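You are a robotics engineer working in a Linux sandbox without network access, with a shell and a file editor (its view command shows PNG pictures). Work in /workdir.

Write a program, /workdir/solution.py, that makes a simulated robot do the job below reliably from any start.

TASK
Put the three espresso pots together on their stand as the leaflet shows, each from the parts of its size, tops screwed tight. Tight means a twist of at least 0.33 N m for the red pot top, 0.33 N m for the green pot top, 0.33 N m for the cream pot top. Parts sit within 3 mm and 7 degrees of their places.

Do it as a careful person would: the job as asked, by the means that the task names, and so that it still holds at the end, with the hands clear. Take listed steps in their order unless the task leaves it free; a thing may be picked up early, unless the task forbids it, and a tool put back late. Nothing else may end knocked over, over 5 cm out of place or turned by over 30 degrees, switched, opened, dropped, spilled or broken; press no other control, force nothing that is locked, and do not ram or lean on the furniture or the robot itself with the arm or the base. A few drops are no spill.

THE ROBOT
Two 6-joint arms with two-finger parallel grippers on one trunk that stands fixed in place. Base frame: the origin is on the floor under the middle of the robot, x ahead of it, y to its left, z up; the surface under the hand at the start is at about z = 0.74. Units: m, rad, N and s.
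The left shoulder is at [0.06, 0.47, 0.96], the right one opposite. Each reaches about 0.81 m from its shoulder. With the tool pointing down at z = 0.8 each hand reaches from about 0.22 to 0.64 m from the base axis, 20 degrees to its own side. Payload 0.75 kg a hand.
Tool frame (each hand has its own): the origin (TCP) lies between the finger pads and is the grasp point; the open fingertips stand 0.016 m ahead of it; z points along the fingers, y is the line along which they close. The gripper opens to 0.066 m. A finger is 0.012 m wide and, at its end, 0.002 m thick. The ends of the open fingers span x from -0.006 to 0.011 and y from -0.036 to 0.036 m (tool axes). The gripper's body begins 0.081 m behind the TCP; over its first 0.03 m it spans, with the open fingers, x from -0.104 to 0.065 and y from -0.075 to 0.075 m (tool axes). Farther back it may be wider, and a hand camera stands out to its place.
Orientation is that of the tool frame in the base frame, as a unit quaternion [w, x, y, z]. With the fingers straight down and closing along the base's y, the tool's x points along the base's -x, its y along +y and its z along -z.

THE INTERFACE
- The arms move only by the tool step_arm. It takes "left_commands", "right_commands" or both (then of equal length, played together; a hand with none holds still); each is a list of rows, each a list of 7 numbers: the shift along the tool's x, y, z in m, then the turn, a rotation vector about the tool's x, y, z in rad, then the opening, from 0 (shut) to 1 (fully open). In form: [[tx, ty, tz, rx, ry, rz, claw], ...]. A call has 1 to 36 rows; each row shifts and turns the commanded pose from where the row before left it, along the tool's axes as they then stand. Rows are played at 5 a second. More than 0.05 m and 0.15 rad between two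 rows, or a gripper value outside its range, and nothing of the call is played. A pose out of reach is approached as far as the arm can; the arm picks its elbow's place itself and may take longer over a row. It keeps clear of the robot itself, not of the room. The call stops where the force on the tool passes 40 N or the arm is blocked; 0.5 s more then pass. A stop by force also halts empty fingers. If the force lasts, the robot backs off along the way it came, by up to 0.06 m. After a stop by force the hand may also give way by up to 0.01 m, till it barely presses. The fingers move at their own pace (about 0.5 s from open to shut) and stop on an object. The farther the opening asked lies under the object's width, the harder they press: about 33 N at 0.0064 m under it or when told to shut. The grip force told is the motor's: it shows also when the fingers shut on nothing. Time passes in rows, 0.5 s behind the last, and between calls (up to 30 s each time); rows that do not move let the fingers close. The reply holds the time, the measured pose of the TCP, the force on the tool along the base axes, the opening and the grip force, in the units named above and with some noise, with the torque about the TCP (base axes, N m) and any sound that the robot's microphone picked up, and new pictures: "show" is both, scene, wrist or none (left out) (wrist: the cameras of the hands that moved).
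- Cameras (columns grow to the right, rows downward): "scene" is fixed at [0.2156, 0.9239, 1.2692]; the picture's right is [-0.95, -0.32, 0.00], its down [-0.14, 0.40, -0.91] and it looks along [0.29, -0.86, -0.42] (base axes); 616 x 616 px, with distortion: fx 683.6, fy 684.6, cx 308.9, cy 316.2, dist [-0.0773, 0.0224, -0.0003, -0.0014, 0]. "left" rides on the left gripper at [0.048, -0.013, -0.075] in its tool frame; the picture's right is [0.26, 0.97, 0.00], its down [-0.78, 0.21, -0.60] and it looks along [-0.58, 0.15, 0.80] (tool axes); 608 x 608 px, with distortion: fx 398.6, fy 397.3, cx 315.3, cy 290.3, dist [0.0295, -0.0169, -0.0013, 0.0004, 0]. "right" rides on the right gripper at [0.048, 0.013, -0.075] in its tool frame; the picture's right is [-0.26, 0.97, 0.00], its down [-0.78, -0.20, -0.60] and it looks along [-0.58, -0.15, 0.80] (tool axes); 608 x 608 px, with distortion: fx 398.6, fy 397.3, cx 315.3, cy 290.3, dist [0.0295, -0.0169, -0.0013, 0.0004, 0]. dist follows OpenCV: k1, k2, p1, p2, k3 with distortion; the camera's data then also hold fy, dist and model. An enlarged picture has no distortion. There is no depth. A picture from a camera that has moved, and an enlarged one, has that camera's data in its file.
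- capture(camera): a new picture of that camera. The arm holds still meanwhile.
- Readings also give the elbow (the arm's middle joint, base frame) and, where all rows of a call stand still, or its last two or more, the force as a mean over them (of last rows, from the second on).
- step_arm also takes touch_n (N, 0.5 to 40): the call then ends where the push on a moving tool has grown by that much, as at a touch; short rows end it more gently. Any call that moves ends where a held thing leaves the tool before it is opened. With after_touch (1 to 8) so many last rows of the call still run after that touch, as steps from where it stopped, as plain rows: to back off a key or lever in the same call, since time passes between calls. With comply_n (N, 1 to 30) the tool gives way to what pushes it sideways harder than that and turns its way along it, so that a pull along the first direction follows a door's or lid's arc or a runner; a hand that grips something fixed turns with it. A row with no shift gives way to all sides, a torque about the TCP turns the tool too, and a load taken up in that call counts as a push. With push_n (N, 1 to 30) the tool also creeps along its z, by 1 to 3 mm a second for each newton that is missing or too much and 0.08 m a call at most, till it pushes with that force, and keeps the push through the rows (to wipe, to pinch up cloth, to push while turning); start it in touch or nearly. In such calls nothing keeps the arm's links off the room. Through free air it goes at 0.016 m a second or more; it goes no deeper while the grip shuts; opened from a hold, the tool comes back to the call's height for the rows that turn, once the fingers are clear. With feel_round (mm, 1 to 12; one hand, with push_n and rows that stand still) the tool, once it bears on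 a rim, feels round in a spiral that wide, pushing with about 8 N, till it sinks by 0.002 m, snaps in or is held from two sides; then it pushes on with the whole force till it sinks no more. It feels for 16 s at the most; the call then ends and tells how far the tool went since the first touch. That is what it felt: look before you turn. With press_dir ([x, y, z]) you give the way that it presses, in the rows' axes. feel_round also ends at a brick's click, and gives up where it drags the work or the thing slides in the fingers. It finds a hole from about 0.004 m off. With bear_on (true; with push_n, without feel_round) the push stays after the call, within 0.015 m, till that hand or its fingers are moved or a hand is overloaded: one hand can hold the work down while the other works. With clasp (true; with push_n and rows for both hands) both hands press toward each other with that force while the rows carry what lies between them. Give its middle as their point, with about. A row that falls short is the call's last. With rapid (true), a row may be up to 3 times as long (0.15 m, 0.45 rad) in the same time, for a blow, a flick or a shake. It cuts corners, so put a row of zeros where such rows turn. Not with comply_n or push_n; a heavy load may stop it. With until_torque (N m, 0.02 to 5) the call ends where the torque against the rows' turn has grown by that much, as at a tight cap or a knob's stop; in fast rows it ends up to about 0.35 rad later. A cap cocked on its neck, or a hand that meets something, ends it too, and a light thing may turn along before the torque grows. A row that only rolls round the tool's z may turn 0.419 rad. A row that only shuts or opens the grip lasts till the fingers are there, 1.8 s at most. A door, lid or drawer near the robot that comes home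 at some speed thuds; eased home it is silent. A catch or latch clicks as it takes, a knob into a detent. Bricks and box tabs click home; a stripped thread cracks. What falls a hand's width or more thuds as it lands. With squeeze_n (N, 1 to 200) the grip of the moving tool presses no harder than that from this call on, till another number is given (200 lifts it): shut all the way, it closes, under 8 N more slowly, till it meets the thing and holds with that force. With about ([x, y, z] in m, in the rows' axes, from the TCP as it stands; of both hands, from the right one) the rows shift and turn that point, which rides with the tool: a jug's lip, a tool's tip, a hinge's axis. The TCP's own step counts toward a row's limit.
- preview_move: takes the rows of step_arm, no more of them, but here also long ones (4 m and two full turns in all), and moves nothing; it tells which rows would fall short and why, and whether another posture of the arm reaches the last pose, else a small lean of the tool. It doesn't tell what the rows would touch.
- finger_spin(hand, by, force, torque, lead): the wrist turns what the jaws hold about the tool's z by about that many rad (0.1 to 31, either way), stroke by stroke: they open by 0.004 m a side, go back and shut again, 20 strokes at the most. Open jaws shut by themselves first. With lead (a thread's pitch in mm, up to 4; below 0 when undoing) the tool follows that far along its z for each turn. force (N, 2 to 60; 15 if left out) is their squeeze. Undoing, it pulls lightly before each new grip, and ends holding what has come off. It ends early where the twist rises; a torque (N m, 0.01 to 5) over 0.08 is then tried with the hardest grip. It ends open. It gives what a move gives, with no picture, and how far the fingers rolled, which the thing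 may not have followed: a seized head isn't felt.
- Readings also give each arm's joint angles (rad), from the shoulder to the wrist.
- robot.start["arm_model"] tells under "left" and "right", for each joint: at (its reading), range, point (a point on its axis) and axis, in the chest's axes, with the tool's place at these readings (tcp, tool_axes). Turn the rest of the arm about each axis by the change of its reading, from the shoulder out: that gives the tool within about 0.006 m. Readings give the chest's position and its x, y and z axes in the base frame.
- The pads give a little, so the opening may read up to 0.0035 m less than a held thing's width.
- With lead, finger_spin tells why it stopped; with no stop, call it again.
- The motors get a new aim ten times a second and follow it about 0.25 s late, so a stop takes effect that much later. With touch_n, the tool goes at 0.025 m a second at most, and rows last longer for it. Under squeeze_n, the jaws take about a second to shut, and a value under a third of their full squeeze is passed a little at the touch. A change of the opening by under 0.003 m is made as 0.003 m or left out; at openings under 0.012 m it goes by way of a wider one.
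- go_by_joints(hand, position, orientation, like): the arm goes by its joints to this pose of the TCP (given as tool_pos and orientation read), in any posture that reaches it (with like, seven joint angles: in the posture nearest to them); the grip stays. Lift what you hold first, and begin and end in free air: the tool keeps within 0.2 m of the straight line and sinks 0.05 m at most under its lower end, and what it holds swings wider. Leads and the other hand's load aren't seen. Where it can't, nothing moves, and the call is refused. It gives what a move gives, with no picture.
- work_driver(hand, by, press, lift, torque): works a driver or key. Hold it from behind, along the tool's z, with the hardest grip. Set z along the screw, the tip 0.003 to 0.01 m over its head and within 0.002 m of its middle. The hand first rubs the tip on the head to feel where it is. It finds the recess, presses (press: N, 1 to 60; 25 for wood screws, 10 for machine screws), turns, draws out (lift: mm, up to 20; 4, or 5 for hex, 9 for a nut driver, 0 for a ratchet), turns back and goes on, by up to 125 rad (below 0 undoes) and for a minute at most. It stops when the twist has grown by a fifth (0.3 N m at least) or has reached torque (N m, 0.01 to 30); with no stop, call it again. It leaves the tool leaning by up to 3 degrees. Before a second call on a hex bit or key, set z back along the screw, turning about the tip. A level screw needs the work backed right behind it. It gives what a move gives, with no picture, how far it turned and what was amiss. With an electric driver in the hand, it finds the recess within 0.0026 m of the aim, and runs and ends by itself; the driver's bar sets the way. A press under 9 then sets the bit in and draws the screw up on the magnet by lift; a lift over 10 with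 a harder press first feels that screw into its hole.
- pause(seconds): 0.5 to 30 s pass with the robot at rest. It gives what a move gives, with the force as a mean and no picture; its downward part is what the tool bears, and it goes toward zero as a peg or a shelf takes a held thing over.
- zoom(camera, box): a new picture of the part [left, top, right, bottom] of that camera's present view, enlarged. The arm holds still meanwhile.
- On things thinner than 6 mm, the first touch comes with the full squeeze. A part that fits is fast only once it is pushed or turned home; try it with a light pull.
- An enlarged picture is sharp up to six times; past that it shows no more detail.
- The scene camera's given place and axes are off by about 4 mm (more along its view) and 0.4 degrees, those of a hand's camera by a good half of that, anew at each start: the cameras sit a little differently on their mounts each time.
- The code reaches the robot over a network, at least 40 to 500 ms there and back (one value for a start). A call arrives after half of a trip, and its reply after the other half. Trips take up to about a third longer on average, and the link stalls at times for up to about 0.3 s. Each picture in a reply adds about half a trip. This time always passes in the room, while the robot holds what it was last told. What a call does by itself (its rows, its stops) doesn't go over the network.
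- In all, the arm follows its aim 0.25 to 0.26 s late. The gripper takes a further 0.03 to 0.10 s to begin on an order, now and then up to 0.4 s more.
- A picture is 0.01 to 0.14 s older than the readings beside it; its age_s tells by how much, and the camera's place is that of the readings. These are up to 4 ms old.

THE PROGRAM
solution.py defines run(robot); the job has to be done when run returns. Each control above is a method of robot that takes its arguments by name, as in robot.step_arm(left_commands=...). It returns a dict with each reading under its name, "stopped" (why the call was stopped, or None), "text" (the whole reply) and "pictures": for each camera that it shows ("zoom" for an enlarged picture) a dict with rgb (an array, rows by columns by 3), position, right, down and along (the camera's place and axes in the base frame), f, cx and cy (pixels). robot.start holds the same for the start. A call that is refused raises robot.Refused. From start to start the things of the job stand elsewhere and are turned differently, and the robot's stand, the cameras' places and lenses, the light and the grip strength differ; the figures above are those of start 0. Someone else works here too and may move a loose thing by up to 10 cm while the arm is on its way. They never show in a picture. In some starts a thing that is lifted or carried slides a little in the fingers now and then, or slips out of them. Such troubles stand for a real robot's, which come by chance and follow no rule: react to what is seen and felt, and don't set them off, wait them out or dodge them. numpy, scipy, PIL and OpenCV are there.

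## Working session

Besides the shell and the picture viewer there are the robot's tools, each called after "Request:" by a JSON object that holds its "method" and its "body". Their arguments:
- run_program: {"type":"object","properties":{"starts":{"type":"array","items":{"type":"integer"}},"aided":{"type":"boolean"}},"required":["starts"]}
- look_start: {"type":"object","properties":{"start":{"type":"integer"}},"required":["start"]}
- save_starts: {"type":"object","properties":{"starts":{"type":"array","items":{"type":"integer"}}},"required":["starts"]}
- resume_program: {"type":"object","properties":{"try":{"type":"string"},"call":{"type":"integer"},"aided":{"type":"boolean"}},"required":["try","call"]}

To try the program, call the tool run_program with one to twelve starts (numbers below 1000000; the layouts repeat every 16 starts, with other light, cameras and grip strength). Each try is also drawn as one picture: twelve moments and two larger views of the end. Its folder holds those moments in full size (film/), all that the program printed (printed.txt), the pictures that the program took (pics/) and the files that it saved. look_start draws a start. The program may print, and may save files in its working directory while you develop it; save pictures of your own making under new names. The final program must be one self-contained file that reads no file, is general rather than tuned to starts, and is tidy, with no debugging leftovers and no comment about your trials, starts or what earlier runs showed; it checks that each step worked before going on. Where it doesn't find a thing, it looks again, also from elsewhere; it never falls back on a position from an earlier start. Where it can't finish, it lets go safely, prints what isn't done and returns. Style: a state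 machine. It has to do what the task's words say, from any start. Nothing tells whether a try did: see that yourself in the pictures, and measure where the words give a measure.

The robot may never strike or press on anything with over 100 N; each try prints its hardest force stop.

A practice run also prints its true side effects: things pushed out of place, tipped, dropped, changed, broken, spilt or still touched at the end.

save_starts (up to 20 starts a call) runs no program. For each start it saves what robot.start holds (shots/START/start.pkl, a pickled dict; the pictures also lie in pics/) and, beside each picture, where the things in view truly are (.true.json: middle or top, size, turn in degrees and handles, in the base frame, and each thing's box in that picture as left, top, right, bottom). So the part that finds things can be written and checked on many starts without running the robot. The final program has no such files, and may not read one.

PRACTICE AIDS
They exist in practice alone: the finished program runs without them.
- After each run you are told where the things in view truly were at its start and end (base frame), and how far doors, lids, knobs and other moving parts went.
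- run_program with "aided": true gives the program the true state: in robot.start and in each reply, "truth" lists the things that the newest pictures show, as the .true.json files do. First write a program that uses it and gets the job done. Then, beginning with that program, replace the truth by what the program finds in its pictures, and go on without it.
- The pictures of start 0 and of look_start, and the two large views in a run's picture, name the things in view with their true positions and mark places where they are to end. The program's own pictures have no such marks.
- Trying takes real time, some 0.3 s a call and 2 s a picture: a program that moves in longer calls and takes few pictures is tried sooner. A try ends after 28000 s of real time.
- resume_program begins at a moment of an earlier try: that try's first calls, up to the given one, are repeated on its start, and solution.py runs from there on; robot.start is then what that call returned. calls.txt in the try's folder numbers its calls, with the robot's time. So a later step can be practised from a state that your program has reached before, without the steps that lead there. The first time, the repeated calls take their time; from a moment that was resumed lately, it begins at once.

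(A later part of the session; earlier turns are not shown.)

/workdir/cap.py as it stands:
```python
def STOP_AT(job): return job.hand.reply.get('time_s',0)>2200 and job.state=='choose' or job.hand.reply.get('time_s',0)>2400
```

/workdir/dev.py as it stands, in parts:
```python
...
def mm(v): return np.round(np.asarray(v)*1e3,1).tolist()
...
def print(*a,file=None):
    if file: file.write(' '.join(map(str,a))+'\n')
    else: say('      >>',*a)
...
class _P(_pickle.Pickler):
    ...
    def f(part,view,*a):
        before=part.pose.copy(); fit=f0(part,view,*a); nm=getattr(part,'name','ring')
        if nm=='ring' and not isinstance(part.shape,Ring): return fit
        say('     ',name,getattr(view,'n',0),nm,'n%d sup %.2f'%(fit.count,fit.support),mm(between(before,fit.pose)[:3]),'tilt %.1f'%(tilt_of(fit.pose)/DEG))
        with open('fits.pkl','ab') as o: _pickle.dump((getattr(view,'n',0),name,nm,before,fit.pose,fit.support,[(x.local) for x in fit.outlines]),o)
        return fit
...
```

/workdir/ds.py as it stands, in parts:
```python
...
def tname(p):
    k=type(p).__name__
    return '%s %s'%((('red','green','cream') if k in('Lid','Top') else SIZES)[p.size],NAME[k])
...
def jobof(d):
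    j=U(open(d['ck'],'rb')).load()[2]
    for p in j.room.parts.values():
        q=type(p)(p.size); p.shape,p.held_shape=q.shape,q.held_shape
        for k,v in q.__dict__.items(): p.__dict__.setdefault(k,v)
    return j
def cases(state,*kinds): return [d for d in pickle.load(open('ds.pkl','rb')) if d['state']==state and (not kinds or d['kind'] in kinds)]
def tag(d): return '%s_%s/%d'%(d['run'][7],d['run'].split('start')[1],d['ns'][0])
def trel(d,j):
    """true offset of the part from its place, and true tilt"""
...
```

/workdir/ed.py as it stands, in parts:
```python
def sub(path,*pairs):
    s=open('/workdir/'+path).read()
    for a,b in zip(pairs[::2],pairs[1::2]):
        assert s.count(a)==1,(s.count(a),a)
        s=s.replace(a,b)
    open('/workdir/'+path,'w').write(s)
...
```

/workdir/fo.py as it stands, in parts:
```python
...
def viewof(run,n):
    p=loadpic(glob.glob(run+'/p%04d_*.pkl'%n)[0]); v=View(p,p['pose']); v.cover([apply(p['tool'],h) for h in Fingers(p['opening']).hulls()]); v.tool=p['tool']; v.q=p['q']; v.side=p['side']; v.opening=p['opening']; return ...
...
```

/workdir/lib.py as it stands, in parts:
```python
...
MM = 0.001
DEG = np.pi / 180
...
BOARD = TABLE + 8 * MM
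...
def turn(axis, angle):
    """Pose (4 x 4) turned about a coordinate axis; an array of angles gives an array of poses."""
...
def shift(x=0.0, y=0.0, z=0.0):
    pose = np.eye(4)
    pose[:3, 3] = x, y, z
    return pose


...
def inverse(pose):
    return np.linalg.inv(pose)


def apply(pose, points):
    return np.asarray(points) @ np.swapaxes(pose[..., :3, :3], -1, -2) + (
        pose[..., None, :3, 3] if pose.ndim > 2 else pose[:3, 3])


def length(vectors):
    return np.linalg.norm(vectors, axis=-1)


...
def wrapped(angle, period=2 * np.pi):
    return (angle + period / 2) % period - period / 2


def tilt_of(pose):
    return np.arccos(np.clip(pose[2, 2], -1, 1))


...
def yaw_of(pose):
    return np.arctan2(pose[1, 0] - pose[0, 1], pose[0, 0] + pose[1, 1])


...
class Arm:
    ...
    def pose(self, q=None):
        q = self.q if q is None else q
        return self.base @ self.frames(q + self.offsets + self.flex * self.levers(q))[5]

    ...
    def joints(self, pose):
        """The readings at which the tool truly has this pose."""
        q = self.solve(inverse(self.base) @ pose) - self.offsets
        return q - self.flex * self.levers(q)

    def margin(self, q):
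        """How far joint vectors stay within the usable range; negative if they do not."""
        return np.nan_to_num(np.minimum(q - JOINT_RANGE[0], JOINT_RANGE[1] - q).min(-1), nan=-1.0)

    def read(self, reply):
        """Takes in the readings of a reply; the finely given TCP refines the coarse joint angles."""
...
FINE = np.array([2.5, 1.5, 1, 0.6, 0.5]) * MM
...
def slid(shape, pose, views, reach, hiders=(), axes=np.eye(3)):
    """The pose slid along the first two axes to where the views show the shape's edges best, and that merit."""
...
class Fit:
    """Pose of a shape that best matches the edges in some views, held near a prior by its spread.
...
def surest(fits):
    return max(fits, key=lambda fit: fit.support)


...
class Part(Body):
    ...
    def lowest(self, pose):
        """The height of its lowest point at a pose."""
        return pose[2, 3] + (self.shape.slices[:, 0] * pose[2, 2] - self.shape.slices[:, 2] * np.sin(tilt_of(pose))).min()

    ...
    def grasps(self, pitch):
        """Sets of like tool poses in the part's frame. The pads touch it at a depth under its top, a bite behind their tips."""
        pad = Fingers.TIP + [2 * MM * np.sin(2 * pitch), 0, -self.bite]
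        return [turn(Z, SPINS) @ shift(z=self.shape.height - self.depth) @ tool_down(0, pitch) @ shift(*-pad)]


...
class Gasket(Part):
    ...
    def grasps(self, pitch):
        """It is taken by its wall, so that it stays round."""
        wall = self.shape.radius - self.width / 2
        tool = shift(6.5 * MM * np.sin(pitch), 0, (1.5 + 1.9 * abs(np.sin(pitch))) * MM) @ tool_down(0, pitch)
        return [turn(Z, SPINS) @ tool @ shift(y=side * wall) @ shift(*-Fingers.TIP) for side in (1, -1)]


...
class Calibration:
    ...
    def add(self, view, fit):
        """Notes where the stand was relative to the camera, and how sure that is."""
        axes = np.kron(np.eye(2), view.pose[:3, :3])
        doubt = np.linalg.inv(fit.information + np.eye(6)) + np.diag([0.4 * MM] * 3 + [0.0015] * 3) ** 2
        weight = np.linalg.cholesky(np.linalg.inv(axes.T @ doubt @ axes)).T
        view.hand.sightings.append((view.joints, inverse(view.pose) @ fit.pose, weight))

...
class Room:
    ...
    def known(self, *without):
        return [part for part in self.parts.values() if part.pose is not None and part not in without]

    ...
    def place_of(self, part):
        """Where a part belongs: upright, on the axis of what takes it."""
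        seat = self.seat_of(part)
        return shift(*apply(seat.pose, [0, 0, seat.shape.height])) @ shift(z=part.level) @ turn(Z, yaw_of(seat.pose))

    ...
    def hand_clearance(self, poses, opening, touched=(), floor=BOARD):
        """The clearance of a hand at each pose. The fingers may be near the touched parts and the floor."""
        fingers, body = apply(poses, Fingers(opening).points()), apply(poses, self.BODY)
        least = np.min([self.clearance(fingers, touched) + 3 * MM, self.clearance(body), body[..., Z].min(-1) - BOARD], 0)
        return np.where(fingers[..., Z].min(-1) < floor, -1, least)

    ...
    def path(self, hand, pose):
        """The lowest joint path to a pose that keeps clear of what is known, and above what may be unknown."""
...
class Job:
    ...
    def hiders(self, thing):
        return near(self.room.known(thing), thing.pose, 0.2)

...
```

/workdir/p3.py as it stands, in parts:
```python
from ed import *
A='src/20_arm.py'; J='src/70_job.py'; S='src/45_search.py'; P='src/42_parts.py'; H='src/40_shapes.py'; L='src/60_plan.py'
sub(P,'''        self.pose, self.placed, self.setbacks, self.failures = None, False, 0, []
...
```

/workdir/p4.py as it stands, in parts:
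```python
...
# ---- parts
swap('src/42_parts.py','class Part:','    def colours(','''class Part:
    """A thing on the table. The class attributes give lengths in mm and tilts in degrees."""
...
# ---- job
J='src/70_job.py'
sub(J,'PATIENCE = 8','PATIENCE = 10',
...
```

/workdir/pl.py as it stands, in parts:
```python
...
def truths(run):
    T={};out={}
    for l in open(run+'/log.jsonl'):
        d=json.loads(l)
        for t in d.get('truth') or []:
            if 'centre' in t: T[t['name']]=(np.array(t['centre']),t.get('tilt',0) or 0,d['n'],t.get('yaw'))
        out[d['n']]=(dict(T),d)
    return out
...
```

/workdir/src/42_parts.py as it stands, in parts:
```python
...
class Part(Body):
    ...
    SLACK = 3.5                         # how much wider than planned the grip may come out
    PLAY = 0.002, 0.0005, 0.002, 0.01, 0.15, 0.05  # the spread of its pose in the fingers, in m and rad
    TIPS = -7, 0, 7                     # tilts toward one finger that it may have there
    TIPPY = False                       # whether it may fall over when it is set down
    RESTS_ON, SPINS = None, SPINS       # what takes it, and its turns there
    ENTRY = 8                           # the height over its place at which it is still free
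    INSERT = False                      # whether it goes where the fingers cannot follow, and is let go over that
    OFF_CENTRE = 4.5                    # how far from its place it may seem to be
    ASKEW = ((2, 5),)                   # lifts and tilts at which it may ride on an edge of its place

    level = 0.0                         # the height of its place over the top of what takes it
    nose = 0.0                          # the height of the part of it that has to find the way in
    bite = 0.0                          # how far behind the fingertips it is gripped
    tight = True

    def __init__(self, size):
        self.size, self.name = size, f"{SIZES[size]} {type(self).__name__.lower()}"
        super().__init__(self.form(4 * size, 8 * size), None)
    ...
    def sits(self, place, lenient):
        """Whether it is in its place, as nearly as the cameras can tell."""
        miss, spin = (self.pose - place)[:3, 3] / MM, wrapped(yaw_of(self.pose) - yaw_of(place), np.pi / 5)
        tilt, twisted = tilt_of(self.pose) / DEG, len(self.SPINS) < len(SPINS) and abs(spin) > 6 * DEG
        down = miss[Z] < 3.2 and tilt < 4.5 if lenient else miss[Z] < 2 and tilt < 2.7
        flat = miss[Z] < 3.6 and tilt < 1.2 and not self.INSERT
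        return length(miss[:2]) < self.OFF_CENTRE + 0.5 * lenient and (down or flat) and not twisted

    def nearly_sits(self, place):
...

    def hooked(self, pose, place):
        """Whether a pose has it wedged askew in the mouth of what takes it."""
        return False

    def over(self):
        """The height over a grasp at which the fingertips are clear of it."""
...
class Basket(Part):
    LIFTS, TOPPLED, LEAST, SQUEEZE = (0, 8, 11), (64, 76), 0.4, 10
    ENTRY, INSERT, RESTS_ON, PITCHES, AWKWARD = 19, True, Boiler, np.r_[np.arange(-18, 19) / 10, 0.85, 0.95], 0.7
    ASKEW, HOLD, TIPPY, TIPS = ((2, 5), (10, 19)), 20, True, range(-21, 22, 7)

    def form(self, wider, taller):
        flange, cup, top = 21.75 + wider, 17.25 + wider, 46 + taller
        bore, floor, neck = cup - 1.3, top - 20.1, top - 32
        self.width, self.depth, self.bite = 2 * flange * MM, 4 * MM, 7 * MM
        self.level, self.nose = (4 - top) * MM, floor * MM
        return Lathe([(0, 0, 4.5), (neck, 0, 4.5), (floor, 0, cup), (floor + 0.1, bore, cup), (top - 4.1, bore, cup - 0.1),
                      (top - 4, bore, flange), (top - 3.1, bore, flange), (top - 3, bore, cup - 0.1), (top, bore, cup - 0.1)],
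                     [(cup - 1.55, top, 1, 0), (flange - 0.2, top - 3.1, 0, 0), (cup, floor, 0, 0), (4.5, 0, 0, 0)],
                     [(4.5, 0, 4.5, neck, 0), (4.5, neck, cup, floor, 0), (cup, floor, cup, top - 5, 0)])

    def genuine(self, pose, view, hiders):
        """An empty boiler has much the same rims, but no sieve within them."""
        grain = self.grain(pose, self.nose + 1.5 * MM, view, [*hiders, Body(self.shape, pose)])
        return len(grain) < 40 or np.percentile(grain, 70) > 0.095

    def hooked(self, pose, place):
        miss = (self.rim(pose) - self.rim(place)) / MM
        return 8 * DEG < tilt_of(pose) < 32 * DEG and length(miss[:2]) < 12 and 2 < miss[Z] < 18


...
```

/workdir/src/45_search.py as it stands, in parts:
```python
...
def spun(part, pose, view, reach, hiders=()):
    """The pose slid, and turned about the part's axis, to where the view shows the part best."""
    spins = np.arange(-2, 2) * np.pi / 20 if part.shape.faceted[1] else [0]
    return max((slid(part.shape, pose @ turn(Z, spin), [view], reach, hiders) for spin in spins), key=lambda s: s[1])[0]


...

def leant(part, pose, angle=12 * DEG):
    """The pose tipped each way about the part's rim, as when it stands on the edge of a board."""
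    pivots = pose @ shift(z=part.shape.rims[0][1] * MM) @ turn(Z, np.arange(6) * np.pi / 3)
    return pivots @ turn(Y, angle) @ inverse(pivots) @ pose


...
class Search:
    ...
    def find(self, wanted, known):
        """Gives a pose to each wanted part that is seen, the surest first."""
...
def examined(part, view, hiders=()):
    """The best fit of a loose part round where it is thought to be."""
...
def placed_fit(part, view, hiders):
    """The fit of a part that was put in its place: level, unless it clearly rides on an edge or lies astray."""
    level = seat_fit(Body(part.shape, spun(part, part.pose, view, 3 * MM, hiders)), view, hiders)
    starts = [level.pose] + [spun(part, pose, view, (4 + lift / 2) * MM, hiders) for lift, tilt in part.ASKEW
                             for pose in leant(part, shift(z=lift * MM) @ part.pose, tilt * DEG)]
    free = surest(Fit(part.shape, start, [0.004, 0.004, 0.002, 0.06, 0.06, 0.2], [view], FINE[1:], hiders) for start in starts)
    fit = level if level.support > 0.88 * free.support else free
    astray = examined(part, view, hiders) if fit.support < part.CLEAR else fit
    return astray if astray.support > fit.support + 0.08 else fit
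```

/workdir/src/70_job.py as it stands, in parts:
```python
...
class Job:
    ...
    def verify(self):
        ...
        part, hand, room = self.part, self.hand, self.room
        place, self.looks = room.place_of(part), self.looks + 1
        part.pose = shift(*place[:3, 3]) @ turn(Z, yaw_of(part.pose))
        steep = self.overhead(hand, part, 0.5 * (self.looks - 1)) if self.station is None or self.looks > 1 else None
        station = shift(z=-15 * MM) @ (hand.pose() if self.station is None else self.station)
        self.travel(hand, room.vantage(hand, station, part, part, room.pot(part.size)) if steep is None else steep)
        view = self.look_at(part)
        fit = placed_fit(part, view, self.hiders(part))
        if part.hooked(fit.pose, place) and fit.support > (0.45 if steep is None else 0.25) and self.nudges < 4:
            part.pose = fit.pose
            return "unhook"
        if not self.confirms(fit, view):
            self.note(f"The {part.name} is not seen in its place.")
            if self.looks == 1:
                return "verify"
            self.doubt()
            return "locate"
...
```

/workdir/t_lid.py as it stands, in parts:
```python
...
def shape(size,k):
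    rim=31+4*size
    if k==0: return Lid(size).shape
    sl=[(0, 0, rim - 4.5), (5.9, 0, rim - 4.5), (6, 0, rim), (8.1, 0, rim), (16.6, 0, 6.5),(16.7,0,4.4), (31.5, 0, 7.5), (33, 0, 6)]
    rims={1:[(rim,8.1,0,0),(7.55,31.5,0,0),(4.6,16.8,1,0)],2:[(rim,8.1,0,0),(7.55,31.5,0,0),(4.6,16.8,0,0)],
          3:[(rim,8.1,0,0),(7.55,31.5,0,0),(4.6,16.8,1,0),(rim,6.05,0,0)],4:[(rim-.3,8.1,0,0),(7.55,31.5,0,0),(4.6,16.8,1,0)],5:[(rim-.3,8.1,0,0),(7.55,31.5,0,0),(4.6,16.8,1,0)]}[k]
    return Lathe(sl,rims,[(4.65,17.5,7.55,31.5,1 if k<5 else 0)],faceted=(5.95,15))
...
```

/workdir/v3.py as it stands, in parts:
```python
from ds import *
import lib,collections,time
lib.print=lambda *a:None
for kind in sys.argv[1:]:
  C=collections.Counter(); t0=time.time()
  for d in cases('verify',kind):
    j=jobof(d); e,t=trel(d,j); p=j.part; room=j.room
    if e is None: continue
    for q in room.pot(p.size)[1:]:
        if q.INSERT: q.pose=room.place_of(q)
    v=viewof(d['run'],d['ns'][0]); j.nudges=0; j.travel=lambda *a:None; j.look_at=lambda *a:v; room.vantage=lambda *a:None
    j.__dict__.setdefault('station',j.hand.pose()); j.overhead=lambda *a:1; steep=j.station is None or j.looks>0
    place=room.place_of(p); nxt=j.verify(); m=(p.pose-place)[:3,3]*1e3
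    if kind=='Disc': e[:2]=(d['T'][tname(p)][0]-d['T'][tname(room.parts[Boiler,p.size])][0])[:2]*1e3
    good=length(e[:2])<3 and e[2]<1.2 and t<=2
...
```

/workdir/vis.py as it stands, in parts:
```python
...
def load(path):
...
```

```bash
cd /workdir; cat > k2.py <<'E'
from ds import *
import time
def hooked_fit(p,v,H,nd,tilts,top,reach,R):
    rim=shift(z=p.shape.rims[0][1]*MM); piv=shift(z=9.7*MM)@p.pose@rim
    poses=[piv@turn(Z,a)@shift(5.5*MM)@turn(Y,t*DEG)@inverse(rim) for a in np.arange(nd)*2*np.pi/nd for t in tilts]
    finds=sorted((slid(p.shape,q,[v],reach*MM,H) for q in poses),key=lambda f:-f[1])
    return surest(Fit(p.shape,q,[0.004,0.004,0.002,0.06,0.06,0.2],[v],R,H) for q,_ in finds[:top])
V=[(24,(16,21),8,5,FINE[1:]),(24,(16,21),8,5,FINE[2:]),(36,(15,18,21),10,5,FINE[2:]),(24,(15,18,21),12,5,FINE[2:])]
for d in cases('verify','Basket'):
    j=jobof(d); e,t=trel(d,j)
    if e is None or t<8: continue
    p=j.part; place=j.room.place_of(p); p.pose=shift(*place[:3,3])@turn(Z,yaw_of(p.pose)); v=viewof(d['run'],d['ns'][0]); H=j.hiders(p)
    phi=np.arctan2(e[1],e[0]); out=[]
    for a in V:
        t0=time.time(); f=hooked_fit(p,v,H,*a); out.append('s%.2f t%.0f d%4.0f %.1fs'%(f.support,tilt_of(f.pose)/DEG,wrapped(np.arctan2(-f.pose[1,2],-f.pose[0,2])-phi)/DEG,time.time()-t0))
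    print('%-9s'%tag(d),p.size,'t',t,' | '.join(out),flush=True)
E
python3 k2.py
```

```text
3_35/301  1 t 19 s0.72 t19 d   8 0.3s | s0.73 t19 d   8 0.3s | s0.73 t19 d   8 0.6s | s0.73 t19 d   7 0.5s
3_39/331  1 t 21 s0.83 t21 d  -4 0.4s | s0.83 t21 d  -4 0.4s | s0.84 t21 d  -3 0.7s | s0.83 t21 d  -4 0.5s
3_39/495  2 t 19 s0.76 t19 d  -8 0.3s | s0.76 t19 d  -8 0.3s | s0.76 t19 d  -8 0.6s | s0.76 t19 d  -8 0.4s
3_40/413  2 t 18 s0.84 t18 d   7 0.3s | s0.62 t19 d   7 0.3s | s0.85 t18 d   7 0.6s | s0.84 t18 d   7 0.4s
3_41/316  1 t 23 s0.35 t17 d  21 0.4s | s0.36 t17 d  22 0.4s | s0.36 t17 d  17 0.7s | s0.35 t16 d  10 0.5s
3_41/555  2 t 18 s0.75 t18 d  10 0.4s | s0.75 t18 d  10 0.3s | s0.75 t18 d  10 0.7s | s0.75 t18 d  10 0.5s
3_42/326  2 t 16 s0.76 t16 d   7 0.3s | s0.75 t16 d   7 0.3s | s0.75 t16 d   7 0.6s | s0.75 t16 d   7 0.5s
9_69/248  1 t 16 s0.58 t16 d  -5 0.5s | s0.57 t16 d  -5 0.4s | s0.55 t16 d  -4 0.8s | s0.57 t16 d  -5 0.6s
9_75/206  0 t 21 s0.84 t21 d   5 0.4s | s0.84 t21 d   5 0.3s | s0.84 t21 d   5 0.7s | s0.84 t21 d   5 0.5s
9_75/231  0 t 22 s0.85 t22 d -12 0.4s | s0.86 t22 d -12 0.4s | s0.86 t22 d -12 0.7s | s0.86 t22 d -12 0.5s
9_75/233  0 t 22 s0.82 t22 d -11 0.3s | s0.82 t22 d -11 0.3s | s0.83 t22 d -12 0.6s | s0.82 t22 d -11 0.4s
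9_76/215  0 t 23 s0.82 t23 d  14 0.4s | s0.82 t23 d  14 0.3s | s0.82 t23 d  14 0.7s | s0.82 t23 d  14 0.5s
0_80/278  2 t 17 s0.78 t17 d  -6 0.3s | s0.78 t17 d  -6 0.3s | s0.78 t17 d  -6 0.6s | s0.78 t17 d  -6 0.5s
0_80/280  2 t 17 s0.42 t18 d  -2 0.3s | s0.40 t16 d   1 0.3s | s0.45 t17 d  -2 0.6s | s0.45 t17 d  -2 0.5s
0_80/296  2 t 17 s0.55 t18 d  -7 0.3s | s0.42 t16 d   2 0.3s | s0.38 t17 d  -1 0.6s | s0.39 t18 d   2 0.4s
0_80/298  2 t 17 s0.56 t17 d  -6 0.4s | s0.58 t17 d  -6 0.3s | s0.45 t17 d  -2 0.6s | s0.58 t17 d  -6 0.5s
0_87/275  2 t 15 s0.62 t14 d   5 0.4s | s0.62 t14 d   4 0.4s | s0.62 t14 d   5 0.8s | s0.62 t14 d   5 0.6s
0_87/277  2 t 15 s0.56 t15 d   4 0.4s | s0.56 t15 d   4 0.3s | s0.55 t15 d   4 0.7s | s0.57 t15 d   4 0.5s
0_88/323  0 t 20 s0.53 t18 d -12 0.4s | s0.54 t19 d -14 0.4s | s0.54 t19 d -15 0.7s | s0.55 t18 d  -8 0.5s
0_88/325  0 t 20 s0.75 t20 d -10 0.4s | s0.75 t20 d -10 0.4s | s0.74 t20 d -11 0.7s | s0.75 t20 d -10 0.5s
0_88/386  2 t 18 s0.78 t18 d   2 0.4s | s0.78 t18 d   2 0.4s | s0.77 t18 d   2 0.8s | s0.77 t18 d   2 0.6s
0_88/388  2 t 18 s0.55 t18 d   2 0.4s | s0.44 t19 d   2 0.3s | s0.65 t17 d   3 0.7s | s0.65 t17 d   3 0.5s
```

```bash
cd /workdir; python3 - <<'E'
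from ed import *
sub('src/42_parts.py','''    ASKEW = ((2, 5),)                   # lifts and tilts at which it may ride on an edge of its place
''','''    HOOKS = ()                          # tilts at which it may be wedged in the mouth of what takes it
''','''    ASKEW, HOLD, TIPPY, TIPS = ((2, 5), (10, 19)), 20, True, range(-21, 22, 7)''','''    HOOKS, HOLD, TIPPY, TIPS = (16, 21), 20, True, range(-21, 22, 7)''',
'''        """Whether a pose has it wedged askew in the mouth of what takes it."""
        return False
''','''        """Whether a pose has it wedged askew in the mouth of what takes it."""
        miss, tilt = (self.rim(pose) - self.rim(place)) / MM, tilt_of(pose) / DEG
        return any(abs(tilt - hook) < 8 for hook in self.HOOKS) and length(miss[:2]) < 12 and 2 < miss[Z] < 18
''','''
    def hooked(self, pose, place):
        miss = (self.rim(pose) - self.rim(place)) / MM
        return 8 * DEG < tilt_of(pose) < 32 * DEG and length(miss[:2]) < 12 and 2 < miss[Z] < 18
''','','''        flat = miss[Z] < 3.6 and tilt < 1.2 and not self.INSERT
        return length(miss[:2]) < self.OFF_CENTRE + 0.5 * lenient and (down or flat) and not twisted
''','''        level = down and miss[Z] > -3.5 if self.INSERT else down or miss[Z] < 3.6 and tilt < 1.2
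        return length(miss[:2]) < self.OFF_CENTRE + 0.5 * lenient and level and not twisted
''')
sub('src/45_search.py','''def leant(part, pose, angle=12 * DEG):
    """The pose tipped each way about the part's rim, as when it stands on the edge of a board."""
    pivots = pose @ shift(z=part.shape.rims[0][1] * MM) @ turn(Z, np.arange(6) * np.pi / 3)
    return pivots @ turn(Y, angle) @ inverse(pivots) @ pose
''','''def leant(part, pose, angle=12 * DEG, ways=6, aside=0.0):
    """The pose tipped each way about the part's rim, as when it stands on an edge."""
    pivots = pose @ shift(z=part.shape.rims[0][1] * MM) @ turn(Z, np.arange(ways) * 2 * np.pi / ways)
    return pivots @ shift(aside) @ turn(Y, angle) @ inverse(pivots) @ pose
''','''    starts = [level.pose] + [spun(part, pose, view, (4 + lift / 2) * MM, hiders) for lift, tilt in part.ASKEW
                             for pose in leant(part, shift(z=lift * MM) @ part.pose, tilt * DEG)]
    free = surest(Fit(part.shape, start, [0.004, 0.004, 0.002, 0.06, 0.06, 0.2], [view], FINE[1:], hiders) for start in starts)
    fit = level if level.support > 0.88 * free.support else free
    astray = examined(part, view, hiders) if fit.support < part.CLEAR else fit
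    return astray if astray.support > fit.support + 0.08 else fit
''','''    rides = [spun(part, pose, view, 5 * MM, hiders) for pose in leant(part, shift(z=2 * MM) @ part.pose, 5 * DEG)]
    hooks = sorted((slid(part.shape, pose, [view], 5 * MM, hiders) for tilt in part.HOOKS
                    for pose in leant(part, shift(z=9.7 * MM) @ part.pose, tilt * DEG, 24, 5.5 * MM)), key=lambda find: -find[1])
    free = surest(Fit(part.shape, start, [0.004, 0.004, 0.002, 0.06, 0.06, 0.2], [view], FINE[1:], hiders)
                  for start in [level.pose] + rides + [pose for pose, _ in hooks[:8]])
    fit = level if level.support > 0.88 * free.support else free
    astray = examined(part, view, hiders) if fit.support < part.CLEAR else fit
    return astray if astray.support * min(1, astray.count / (0.7 * fit.count + 1)) > fit.support + 0.08 else fit
''')
sub('src/70_job.py','fit.support > (0.45 if steep is None else 0.25)','fit.support > (0.45 if steep is None else 0.3)')
E
./build.sh dev.py cap.py; (timeout 560 python3 v3.py Basket Boiler > v3a.txt 2>&1 &) ; timeout 560 python3 v3.py Gasket Disc > v3b.txt 2>&1; sleep 5; cat v3a.txt v3b.txt
```

```text
3_35/301 s1 steep T   4.2  10.5 t19  F 13.5  12.3 t19.2 bad  unhook
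3_39/331 s1 steep T   4.2  10.5 t21  F 13.5  14.7 t21.0 bad  unhook
3_39/495 s2 steep T   5.8  10.5 t19  F 15.3  13.6 t18.8 bad  unhook
3_40/413 s2 steep T   5.0  10.5 t18  F 13.5  13.7 t17.9 bad  unhook
3_41/316 s1 steep T   5.0  11.5 t23  F  0.0   0.0 t0.0 bad  locate
3_41/555 s2 steep T   5.7  10.5 t18  F 16.5  13.1 t18.3 bad  unhook
3_42/326 s2 steep T   5.1   9.5 t16  F 14.0  12.3 t16.4 bad  unhook
9_69/248 s1       T   3.2   9.5 t16  F 16.8  12.3 t15.6 bad  unhook
9_75/206 s0       T   3.2  10.5 t21  F 11.3  12.8 t20.7 bad  unhook
9_75/231 s0       T   3.0  10.5 t22  F 11.7  12.5 t21.9 bad  unhook
9_75/233 s0 steep T   3.0  10.5 t22  F 11.4  12.6 t21.9 bad  unhook
9_76/215 s0       T   4.0  10.5 t23  F 12.3  13.8 t22.7 bad  unhook
0_80/278 s2       T   4.1   9.5 t17  F 12.6  12.2 t17.1 bad  unhook
0_80/280 s2 steep T   4.1   9.5 t17  F 12.4  13.6 t17.7 bad  unhook
0_80/296 s2 steep T   4.1   9.5 t17  F 12.8  12.5 t17.6 bad  unhook
0_80/298 s2 steep T   4.1   9.5 t17  F 12.1  12.7 t16.9 bad  unhook
0_87/275 s2       T   4.0   9.5 t15  F 10.3  10.8 t14.3 bad  unhook
0_87/277 s2 steep T   4.0   9.5 t15  F 11.2  10.8 t14.7 bad  unhook
0_88/323 s0       T   3.2  10.5 t20  F 10.5  12.5 t18.4 bad  unhook
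0_88/325 s0 steep T   3.2  10.5 t20  F  7.4  12.1 t20.2 bad  unhook
0_88/386 s2       T   4.5  10.5 t18  F 12.5  13.9 t17.6 bad  unhook
0_88/388 s2 steep T   4.5  10.5 t18  F 13.0  14.5 t18.0 bad  unhook
0_91/307 s2       T   1.0  -0.5 t0   F  4.8   0.3 t0.0 good centre
Basket {(True, 'ok'): 91, (np.False_, 'unhook'): 21, (np.False_, 'locate'): 1, (True, 'centre'): 1} 72 s
3_35/137 s1 steep T   1.0   2.0 t3   F  2.5   2.8 t3.8 bad  choose
3_35/203 s2 steep T   1.0   2.0 t3   F  1.2   3.4 t2.1 bad  choose
3_33/353 s2 steep T   2.2   2.2 t4   F  0.0   0.0 t0.0 bad  ok
3_34/291 s0 steep T   3.2   2.2 t6   F  2.9   1.2 t5.1 bad  centre
3_34/324 s1 steep T   3.2   2.2 t5   F  3.5   1.1 t5.6 bad  centre
3_34/337 s1 steep T   1.0   1.2 t3   F  1.3   0.7 t4.7 bad  centre
3_34/384 s2 steep T   1.4   1.2 t3   F  0.0   0.0 t0.0 bad  ok
3_35/449 s1 steep T   0.0   1.2 t3   F  0.5   1.0 t2.8 bad  centre
3_35/491 s2 steep T   2.8   2.2 t4   F  1.9   1.7 t3.4 bad  centre
3_37/370 s2 steep T   1.0   1.2 t2   F  0.0   0.0 t0.0 bad  ok
3_38/404 s0 steep T   1.0   0.2 t0   F  0.0   0.0 t0.0 good locate
3_38/475 s2 steep T   2.2   1.2 t3   F  0.0   0.0 t0.0 bad  ok
8_51/304 s0       T   1.0   1.2 t4   F  1.8   2.6 t3.5 bad  centre
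8_51/316 s0       T   1.0   0.2 t0   F  3.7   0.5 t0.0 good centre
8_51/449 s2       T   1.0   6.2 t8   F  0.5   5.7 t6.1 bad  centre
8_51/462 s2       T   0.0   6.2 t7   F  2.1   6.3 t5.6 bad  centre
8_51/474 s2       T   4.5   6.2 t8   F  5.8   5.7 t9.6 bad  verify
8_57/439 s2       T   1.0   1.2 t3   F  1.9   2.4 t2.8 bad  centre
9_68/310 s0       T   2.2   2.2 t5   F  0.6   2.4 t4.6 bad  centre
9_68/362 s2       T   1.0   1.2 t2   F  0.0   0.0 t0.0 bad  ok
9_69/351 s0       T   0.0   1.2 t3   F  1.9   1.7 t3.6 bad  centre
9_69/390 s1       T   1.4   1.2 t3   F  0.0   0.0 t0.0 bad  ok
9_69/400 s1       T   1.0   1.2 t3   F  0.0   0.0 t0.0 bad  ok
9_69/436 s2       T   2.2   2.2 t3   F  2.0   2.2 t3.6 bad  centre
9_69/476 s2 steep T  26.4 -52.8 t145 F  0.0   0.0 t0.0 bad  verify
9_70/326 s0       T   2.0   2.2 t5   F  1.7   2.3 t5.1 bad  centre
9_70/387 s1       T   7.1   1.2 t9   F  6.0   1.9 t7.5 bad  verify
9_70/395 s1       T   6.3   1.2 t10  F  7.9   1.4 t10.0 bad  verify
9_70/447 s2       T   0.0   1.2 t3   F  0.0   0.0 t0.0 bad  ok
9_71/442 s2       T   2.2   2.2 t3   F  1.4   1.7 t3.4 bad  centre
9_72/295 s0       T   2.8   2.2 t5   F  1.9   3.3 t4.7 bad  centre
9_72/303 s0       T   1.0   0.2 t0   F  1.6   2.2 t0.4 good centre
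9_72/336 s1       T   0.0   0.2 t0   F  3.1   0.4 t0.0 good centre
9_73/389 s1       T   2.2   2.2 t4   F  1.3   2.3 t4.1 bad  centre
9_73/400 s1       T   1.4   0.2 t0   F  0.0   0.0 t0.0 good verify
9_73/452 s2       T   1.0   1.2 t3   F  0.9   1.6 t3.0 bad  centre
9_75/419 s1       T   1.0   1.2 t3   F  0.9   1.8 t3.1 bad  centre
9_77/271 s0       T   8.1   1.2 t14  F  7.2   0.5 t14.2 bad  verify
9_77/298 s0 steep T  17.7  -6.8 t56  F  1.0   0.5 t1.7 bad  verify
9_77/313 s0       T  12.1  -0.8 t29  F  3.0  -0.1 t0.0 bad  verify
9_77/327 s0       T  12.0  -0.8 t30  F  3.3  -2.4 t1.2 bad  verify
9_79/256 s0       T   1.0   1.2 t4   F  1.3   2.0 t4.0 bad  centre
9_79/288 s1       T   1.0   2.2 t4   F  2.3   2.1 t3.8 bad  centre
0_81/288 s0       T   1.0   1.2 t4   F  0.5   1.9 t4.4 bad  centre
0_81/319 s1       T   2.8   2.2 t4   F  4.8   2.4 t4.0 bad  centre
0_81/366 s2       T   2.2   2.2 t4   F  0.0   0.0 t0.0 bad  ok
0_82/310 s1       T   2.2   2.2 t4   F  0.9   1.1 t4.4 bad  centre
0_82/347 s2       T   1.0   1.2 t3   F  0.4   2.2 t2.1 bad  centre
0_83/590 s1       T   1.0   1.2 t3   F  0.3   1.8 t3.1 bad  centre
0_85/292 s0       T   1.4   1.2 t4   F  0.4   2.1 t4.2 bad  centre
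0_85/321 s1       T   1.4   1.2 t3   F  0.1   1.8 t3.1 bad  centre
0_85/351 s2       T   1.0   1.2 t3   F  0.2   2.3 t3.1 bad  centre
0_87/484 s1       T   1.0   1.2 t3   F  0.5   2.1 t3.3 bad  centre
0_89/404 s0       T   1.4   1.2 t4   F  1.5   2.2 t3.7 bad  centre
0_89/437 s1       T   1.4   1.2 t3   F  0.4   1.5 t3.3 bad  centre
0_89/499 s2       T   1.0   1.2 t3   F  1.5   1.4 t2.7 bad  centre
0_90/251 s0       T   1.0   1.2 t3   F  0.1   1.8 t3.4 bad  centre
0_91/342 s0       T   1.0   1.2 t4   F  0.4   1.7 t4.1 bad  centre
0_91/374 s1       T   2.2   2.2 t4   F  1.1   2.2 t4.3 bad  centre
0_93/266 s0       T   1.0   2.2 t5   F  1.2   2.5 t4.1 bad  centre
0_93/324 s2       T   3.6   2.2 t5   F  0.8   2.6 t4.8 bad  centre
Gasket {(True, 'ok'): 77, (np.False_, 'ok'): 9, (np.False_, 'centre'): 37, (True, 'locate'): 1, (True, 'centre'): 3, (np.False_, 'verify'): 8, (True, 'verify'): 1} 49 s
3_0/371 s0 steep T  10.3   3.4 t4   F  9.9   3.3 t6.3 bad  centre
3_33/392 s0 steep T   2.2   2.4 t4   F  1.1   1.8 t4.1 bad  centre
3_33/404 s0 steep T   2.8   2.4 t4   F  1.2   1.0 t3.6 bad  centre
3_33/446 s1 steep T   6.0   3.4 t3   F  6.8   2.6 t2.7 bad  centre
3_34/412 s0 steep T   1.0   0.4 t0   F  3.6   3.3 t2.2 good centre
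3_34/438 s1 steep T   1.4   2.4 t6   F  1.7   1.8 t5.6 bad  centre
3_34/451 s1 steep T   2.2   2.4 t3   F  3.0   1.0 t3.2 bad  centre
3_34/487 s2 steep T   2.0   1.4 t1   F  0.0   0.0 t0.0 bad  ok
3_35/570 s1 steep T  12.6   3.4 t3   F 12.6   2.4 t2.7 bad  centre
3_35/616 s2 steep T   3.2   1.4 t2   F  0.0   0.0 t0.0 bad  ok
3_36/482 s0 steep T   1.0   0.4 t0   F  2.5   2.4 t4.3 good centre
3_37/424 s2 steep T   2.2   0.4 t0   F  3.3  -0.4 t0.0 good centre
3_38/509 s0 steep T   4.1   2.4 t3   F  2.8   1.9 t4.3 bad  centre
3_38/585 s1 steep T   1.4   2.4 t4   F  1.4   1.4 t4.3 bad  centre
3_42/509 s0 steep T   2.8   3.4 t3   F  4.1   1.9 t3.3 bad  centre
3_42/518 s0 steep T   2.2   2.4 t5   F  1.4   1.1 t4.8 bad  centre
3_42/550 s1 steep T   2.0   0.4 t0   F  0.9   1.6 t5.5 good centre
9_68/395 s0       T   2.0   2.4 t5   F  2.1   2.6 t4.7 bad  centre
9_69/589 s1       T  65.3 -44.6 t44  F  0.0   0.0 t0.0 bad  verify
9_69/604 s1       T  65.8 -46.6 t38  F  0.0   0.0 t0.0 bad  verify
9_70/597 s2       T   1.0   1.4 t2   F  0.9   2.2 t2.3 bad  centre
9_71/503 s0       T   2.8   2.4 t4   F  4.0   2.0 t2.2 bad  centre
9_71/512 s0       T   3.0   1.4 t4   F  5.4   2.7 t5.1 bad  centre
9_71/523 s0       T   2.0   0.4 t0   F  4.1   0.8 t0.0 good centre
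9_71/550 s1       T   2.2   2.4 t4   F  3.4   2.4 t4.2 bad  centre
9_71/657 s0       T   2.0   0.4 t0   F  2.2   3.0 t1.2 good centre
9_72/415 s1       T   0.0   0.4 t0   F  4.1   0.6 t0.0 good centre
9_72/433 s2       T   4.1   3.4 t2   F  3.1   3.3 t1.6 bad  centre
9_72/492 s2       T   2.2   2.4 t180 F  0.0   0.0 t0.0 bad  verify
9_74/409 s1       T   1.0   0.4 t0   F  3.3   0.7 t0.0 good centre
9_76/423 s1       T  43.3 -37.6 t68  F  0.0   0.0 t0.0 bad  verify
9_78/320 s0       T   5.0   2.4 t5   F  5.0   1.4 t5.1 bad  centre
0_80/442 s0       T   4.1   3.4 t3   F  4.8   2.0 t2.9 bad  centre
0_80/468 s1       T   1.0   0.4 t0   F  0.8   2.5 t2.7 good centre
0_81/390 s0       T   2.2   1.4 t4   F  1.4   2.8 t4.7 bad  centre
0_81/454 s2       T   2.0   2.4 t3   F  0.6   2.1 t3.8 bad  centre
0_81/467 s2       T   2.8   1.4 t2   F  0.0   0.0 t0.0 bad  ok
0_83/625 s1       T   2.8   2.4 t4   F  0.5   3.9 t4.4 bad  centre
0_89/587 s1       T   8.2   3.4 t3   F  6.5   3.8 t2.1 bad  centre
0_89/604 s1       T   3.2   2.4 t3   F  1.9   2.3 t4.0 bad  centre
0_90/345 s1       T   1.0   0.4 t0   F  0.9   2.4 t0.8 good centre
0_90/380 s2       T   3.6   1.4 t3   F  2.4   2.3 t2.8 bad  centre
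0_93/359 s0       T   1.4   0.4 t0   F  1.9   2.0 t2.1 good centre
Disc {(np.False_, 'centre'): 25, (True, 'ok'): 76, (True, 'centre'): 11, (np.False_, 'ok'): 3, (np.False_, 'verify'): 4} 31 s
```

```bash
cd /workdir; cat v3a.txt | tail -8; cat > k3.py <<'E'
from ds import *
import re
for run in sorted(glob.glob('runs/050*')+glob.glob('runs/049*')):
    txt=open(run+'/dev.txt').read().split('\n'); seen=set()
    for i,l in enumerate(txt):
        if 'o hand can take' in l:
            nxt=next(x for x in txt[i:] if re.match(r'\d+ ',x)); n=int(nxt.split()[0])
            cks=[c for c in sorted(glob.glob(run+'/ck*.pkl'),key=os.path.getmtime) if int(os.path.basename(c)[2:6])==n and ('locate' in c or 'recover' in c)]
            if not cks: continue
            j=jobof(dict(ck=cks[0])); p=j.part; T=truths(run)[n][0]
            key=(p.name,tuple(np.round(p.pose[:3,3],2)))
            if key in seen: continue
            seen.add(key)
            t=T.get(tname(p)); mid=apply(p.pose,[0,0,p.shape.height/2])
            print(cks[0][5:],p.name,'at',mm(mid),'tilt %.0f'%(tilt_of(p.pose)/DEG),'true',mm(t[0]),t[1])
E
python3 k3.py
```

```text
0_88/388 s2 steep T   4.5  10.5 t18  F 13.0  14.5 t18.0 bad  unhook
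0_91/307 s2       T   1.0  -0.5 t0   F  4.8   0.3 t0.0 good centre
Basket {(True, 'ok'): 91, (np.False_, 'unhook'): 21, (np.False_, 'locate'): 1, (True, 'centre'): 1} 72 s
3_35/137 s1 steep T   1.0   2.0 t3   F  2.5   2.8 t3.8 bad  choose
3_35/203 s2 steep T   1.0   2.0 t3   F  1.2   3.4 t2.1 bad  choose
3_36/183 s2 steep T   1.3   2.0 t3   F  0.9  -0.0 t0.0 bad  ok
3_36/212 s2 steep T   0.8   2.0 t4   F  1.4   3.5 t4.0 bad  choose
3_38/131 s0 steep T   3.0   3.0 t6   F  2.9   4.3 t5.5 bad  choose
049_start71/ck0221_locate.pkl small basket at [758.1, -196.2, 760.3] tilt 0 true [754.0, -205.0, 763.0] 0
050_start80/ck0225_locate.pkl small basket at [807.1, -345.0, 748.3] tilt 63 true [791.0, -345.0, 754.0] 63
050_start80/ck0287_locate.pkl large basket at [515.0, -15.9, 852.1] tilt 159 true [528.0, -25.0, 801.0] 17
050_start80/ck0298_locate.pkl small basket at [803.1, -347.3, 751.2] tilt 63 true [791.0, -345.0, 754.0] 63
050_start82/ck0087_locate.pkl small boiler at [859.7, 248.7, 767.0] tilt 0 true [863.0, 247.0, 765.0] 0
050_start82/ck0202_locate.pkl small boiler at [854.2, 250.1, 768.8] tilt 4 true [863.0, 247.0, 765.0] 0
050_start82/ck0208_locate.pkl small boiler at [865.7, 248.9, 763.8] tilt 0 true [863.0, 247.0, 765.0] 0
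050_start86/ck0241_locate.pkl small basket at [795.0, -403.2, 754.7] tilt 64 true [790.0, -409.0, 754.0] 63
050_start86/ck0322_locate.pkl small basket at [795.0, -402.8, 755.6] tilt 63 true [790.0, -409.0, 754.0] 63
050_start87/ck0283_locate.pkl large basket at [611.5, 96.0, 854.3] tilt 155 true [643.0, 86.0, 801.0] 15
050_start87/ck0289_locate.pkl large basket at [614.2, 100.9, 854.1] tilt 157 true [643.0, 86.0, 801.0] 15
050_start87/ck0295_locate.pkl large basket at [606.6, 88.2, 857.1] tilt 130 true [643.0, 86.0, 801.0] 15
050_start87/ck0307_locate.pkl large basket at [610.3, 99.1, 855.4] tilt 126 true [643.0, 86.0, 801.0] 15
050_start87/ck0321_locate.pkl large basket at [614.8, 102.5, 853.2] tilt 156 true [643.0, 86.0, 801.0] 15
050_start87/ck0327_locate.pkl large basket at [689.9, 80.2, 744.4] tilt 79 true [643.0, 86.0, 801.0] 15
050_start88/ck0504_recover.pkl large basket at [443.4, -17.3, 773.0] tilt 79 true [440.0, -5.0, 791.0] 0
050_start88/ck0687_locate.pkl medium gasket at [402.4, -447.5, 753.0] tilt 0 true [408.0, -448.0, 757.0] 0
```

```bash
cd /workdir; cat > k4.py <<'E'
from ds import *
import time
j=jobof(dict(ck='runs/050_start88/ck0687_locate.pkl')); T=truths('runs/050_start88')[687][0]
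for p in j.room.known():
    if isinstance(p,Cup): print(p.name,mm(p.pose[:3,3])); continue
    t=T.get(tname(p)); print(p.name,p.placed,p.setbacks,mm(apply(p.pose,[0,0,p.shape.height/2])),'%.0f'%(tilt_of(p.pose)/DEG),'true',mm(t[0]),t[1])
for ck in ['050_start80/ck0225_locate.pkl','050_start86/ck0241_locate.pkl','049_start71/ck0221_locate.pkl']:
    j=jobof(dict(ck='runs/'+ck)); p=j.part; room=j.room; print(ck,'leaflet',mm(room.leaflet[:3,3]),yaw_of(room.leaflet)/DEG,'axis',np.round(p.pose[:3,2],2))
    for h in j.hands[1:]:
        for pitch in p.PITCHES:
            G=p.grasps(pitch)[0]; P=p.pose@G; q=h.joints(np.stack([P,shift(z=30*MM)@P])); m=h.margin(q); ok=m[0]>-0.01
            if ok.any():
                gap=room.hand_clearance(P[ok],p.width+14*MM,[p],min(p.lowest(p.pose)-2*MM,BOARD+8*MM))
                k=np.argmax(gap+np.minimum(m[1][ok],0)); print('  %.2f n%d'%(pitch,ok.sum()),'best gap %.1f'%(gap[k]*1e3),'margins',np.round(m[:,ok][:,k],2),'tool z',np.round(P[ok][k][:3,2],2))
E
python3 k4.py 2>&1 | head -120
```

```text
small boiler True 0 [390.2, -124.4, 777.0] 0 true [399.0, -118.0, 782.0] 10
medium boiler True 1 [526.2, -89.6, 781.0] 0 true [534.0, -92.0, 781.0] 0
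large boiler True 0 [435.8, -3.6, 784.7] 0 true [440.0, -5.0, 785.0] 0
small basket False 12 [392.2, -118.0, 787.0] 10 true [398.0, -120.0, 788.0] 10
medium basket True 0 [526.2, -89.6, 787.5] 0 true [533.0, -92.0, 787.0] 0
large basket False 13 [502.1, -100.1, 851.5] 154 true [440.0, -5.0, 791.0] 0
small gasket False 0 [401.4, -359.0, 754.8] 0 true [408.0, -360.0, 757.0] 0
medium gasket False 1 [402.4, -447.5, 753.0] 0 true [408.0, -448.0, 757.0] 0
large gasket False 0 [401.2, -271.0, 755.1] 0 true [408.0, -272.0, 757.0] 0
small disc False 0 [323.5, -447.8, 756.2] 0 true [328.0, -448.0, 757.0] 0
medium disc False 0 [323.8, -271.2, 756.8] 0 true [328.0, -272.0, 757.0] 0
large disc False 0 [322.2, -359.9, 756.1] 0 true [328.0, -360.0, 757.0] 0
Traceback (most recent call last):
  File "/workdir/k4.py", line 6, in <module>
    t=T.get(tname(p)); print(p.name,p.placed,p.setbacks,mm(apply(p.pose,[0,0,p.shape.height/2])),'%.0f'%(tilt_of(p.pose)/DEG),'true',mm(t[0]),t[1])
                                                                                                                                        ~^^^
TypeError: 'NoneType' object is not subscriptable
```

```bash
cd /workdir; sed -i '3,6d' k4.py; python3 k4.py 2>&1 | head -120; cat mv.py
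```

```text
050_start80/ck0225_locate.pkl leaflet [726.6, -76.2, 740.7] 0.7094948577281678 axis [-0.88  0.12  0.46]
050_start86/ck0241_locate.pkl leaflet [705.3, -62.5, 742.1] 3.5010559330060875 axis [0.56 0.7  0.45]
049_start71/ck0221_locate.pkl leaflet [778.7, 102.6, 740.6] -3.1204683504941917 axis [0. 0. 1.]
  -1.30 n1 best gap -49.6 margins [-0.01  0.03] tool z [ 0.92  0.3  -0.27]
  -1.20 n1 best gap -36.2 margins [0.02 0.01] tool z [ 0.89  0.29 -0.36]
  -1.10 n1 best gap -22.2 margins [0.   0.07] tool z [ 0.72  0.52 -0.45]
  -1.00 n1 best gap -9.4 margins [-0.    0.06] tool z [ 0.68  0.49 -0.54]
  -0.90 n1 best gap -10.8 margins [0.01 0.07] tool z [ 0.75  0.24 -0.62]
  0.90 n1 best gap -2.6 margins [-0.01  0.05] tool z [ 0.75  0.24 -0.62]
  1.00 n1 best gap -12.4 margins [-0.01  0.06] tool z [ 0.68  0.49 -0.54]
  1.10 n1 best gap -12.8 margins [0.   0.07] tool z [ 0.72  0.52 -0.45]
  1.20 n2 best gap -9.7 margins [-0.01  0.07] tool z [ 0.75  0.55 -0.36]
  1.30 n1 best gap -11.2 margins [0.   0.04] tool z [ 0.92  0.3  -0.27]
  0.95 n1 best gap -7.5 margins [0.01 0.08] tool z [ 0.77  0.25 -0.58]
from pl import *
for run in sorted(glob.glob('runs/04[0-9]*')+glob.glob('runs/05*')+glob.glob('runs/03[5-9]*')):
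    if not os.path.exists(run+'/log.jsonl'): continue
    last={}; ev=[]
    for l in open(run+'/log.jsonl'):
        d=json.loads(l)
        tools=[np.array(d[s+'_tool_pos']) for s in('left','right') if s+'_tool_pos' in d]
        for t in d.get('truth') or []:
            if 'centre' not in t: continue
            c=np.array(t['centre']); k=t['name']
            if k not in last: last[k]=[c,c,False,d['n']]
            p=last[k]
            if length(c-p[1])>.006 and length(p[1]-p[0])<.003 and abs(c[2]-p[0][2])<.012 and not p[2] and min(length(x-p[0]) for x in tools)>.05:
                ev.append((k,d['n'],p[0],round(min(length(x-p[0]) for x in tools),3)))
            if tools and min(length(x-p[0]) for x in tools)<.035: p[2]=True
            p[1]=c
            for e in ev:
                if e[0]==k and d['n']<=e[1]+4: last[k+'!']=[c,t.get('tilt')]
    for e in ev: print(run[5:],e[0],e[1],mm(e[2]),'->',mm(last[e[0]+'!'][0]),last[e[0]+'!'][1],'d=%.0f'%(1e3*length(e[2]-last[e[0]+'!'][0])),'tool',e[3])
```

```bash
cd /workdir; python3 mv.py; python3 - <<'E'
import pickle
s=pickle.load(open('/workdir/shots/0/start.pkl','rb')); print(s['arm_model']['right']['range'])
E
```

```text
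043_start37 medium coffee basket 734 [557.0, -128.0, 759.0] -> [558.0, -148.0, 759.0] 75 d=20 tool 0.275
043_start37 medium gasket 734 [408.0, -348.0, 757.0] -> [386.0, -363.0, 757.0] 0 d=27 tool 0.134
043_start37 cream pot lid 734 [490.0, -260.0, 764.0] -> [476.0, -282.0, 764.0] 0 d=26 tool 0.147
043_start38 green pot lid 1384 [637.0, -632.0, 756.0] -> [701.0, -628.0, 756.0] 0 d=64 tool 0.076
048_start57 small coffee basket 231 [679.0, -105.0, 763.0] -> [746.0, -38.0, 754.0] 63 d=95 tool 0.087
049_start68 medium pot boiler 108 [701.0, 246.0, 769.0] -> [689.0, 339.0, 769.0] 0 d=94 tool 0.088
049_start76 red pot lid 971 [299.0, -56.0, 756.0] -> [323.0, -149.0, 756.0] 0 d=96 tool 0.067
050_start80 small coffee basket 218 [712.0, -334.0, 763.0] -> [791.0, -345.0, 754.0] 63 d=80 tool 0.064
050_start82 small pot boiler 80 [785.0, 303.0, 765.0] -> [863.0, 247.0, 765.0] 0 d=96 tool 0.093
050_start83 small gasket 755 [408.0, -360.0, 757.0] -> [418.0, -348.0, 757.0] 0 d=16 tool 0.465
050_start83 small filter disc 755 [328.0, -448.0, 757.0] -> [345.0, -442.0, 757.0] 0 d=18 tool 0.546
050_start83 large gasket 755 [408.0, -272.0, 757.0] -> [411.0, -260.0, 757.0] 0 d=12 tool 0.386
050_start83 large filter disc 755 [328.0, -360.0, 757.0] -> [338.0, -354.0, 757.0] 0 d=12 tool 0.464
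050_start83 cream pot lid 755 [490.0, -360.0, 764.0] -> [500.0, -341.0, 764.0] 0 d=21 tool 0.477
050_start86 small coffee basket 211 [704.0, -402.0, 763.0] -> [760.0, -456.0, 754.0] 63 d=78 tool 0.082
050_start87 large pot boiler 138 [422.0, 360.0, 781.0] -> [493.0, 337.0, 781.0] 0 d=75 tool 0.092
050_start93 small filter disc 255 [328.0, -398.0, 757.0] -> [322.0, -398.0, 757.0] 0 d=6 tool 0.103
050_start93 medium filter disc 255 [328.0, -222.0, 757.0] -> [322.0, -222.0, 757.0] 0 d=6 tool 0.115
050_start93 large filter disc 255 [328.0, -310.0, 757.0] -> [322.0, -310.0, 757.0] 0 d=6 tool 0.064
[[-3.05433, 3.05433], [-1.81514, 1.22173], [0.0, 0.0], [0.03491, 3.10669], [-3.05433, 3.05433], [-1.8326, 2.19911], [-3.05433, 3.05433]]
```

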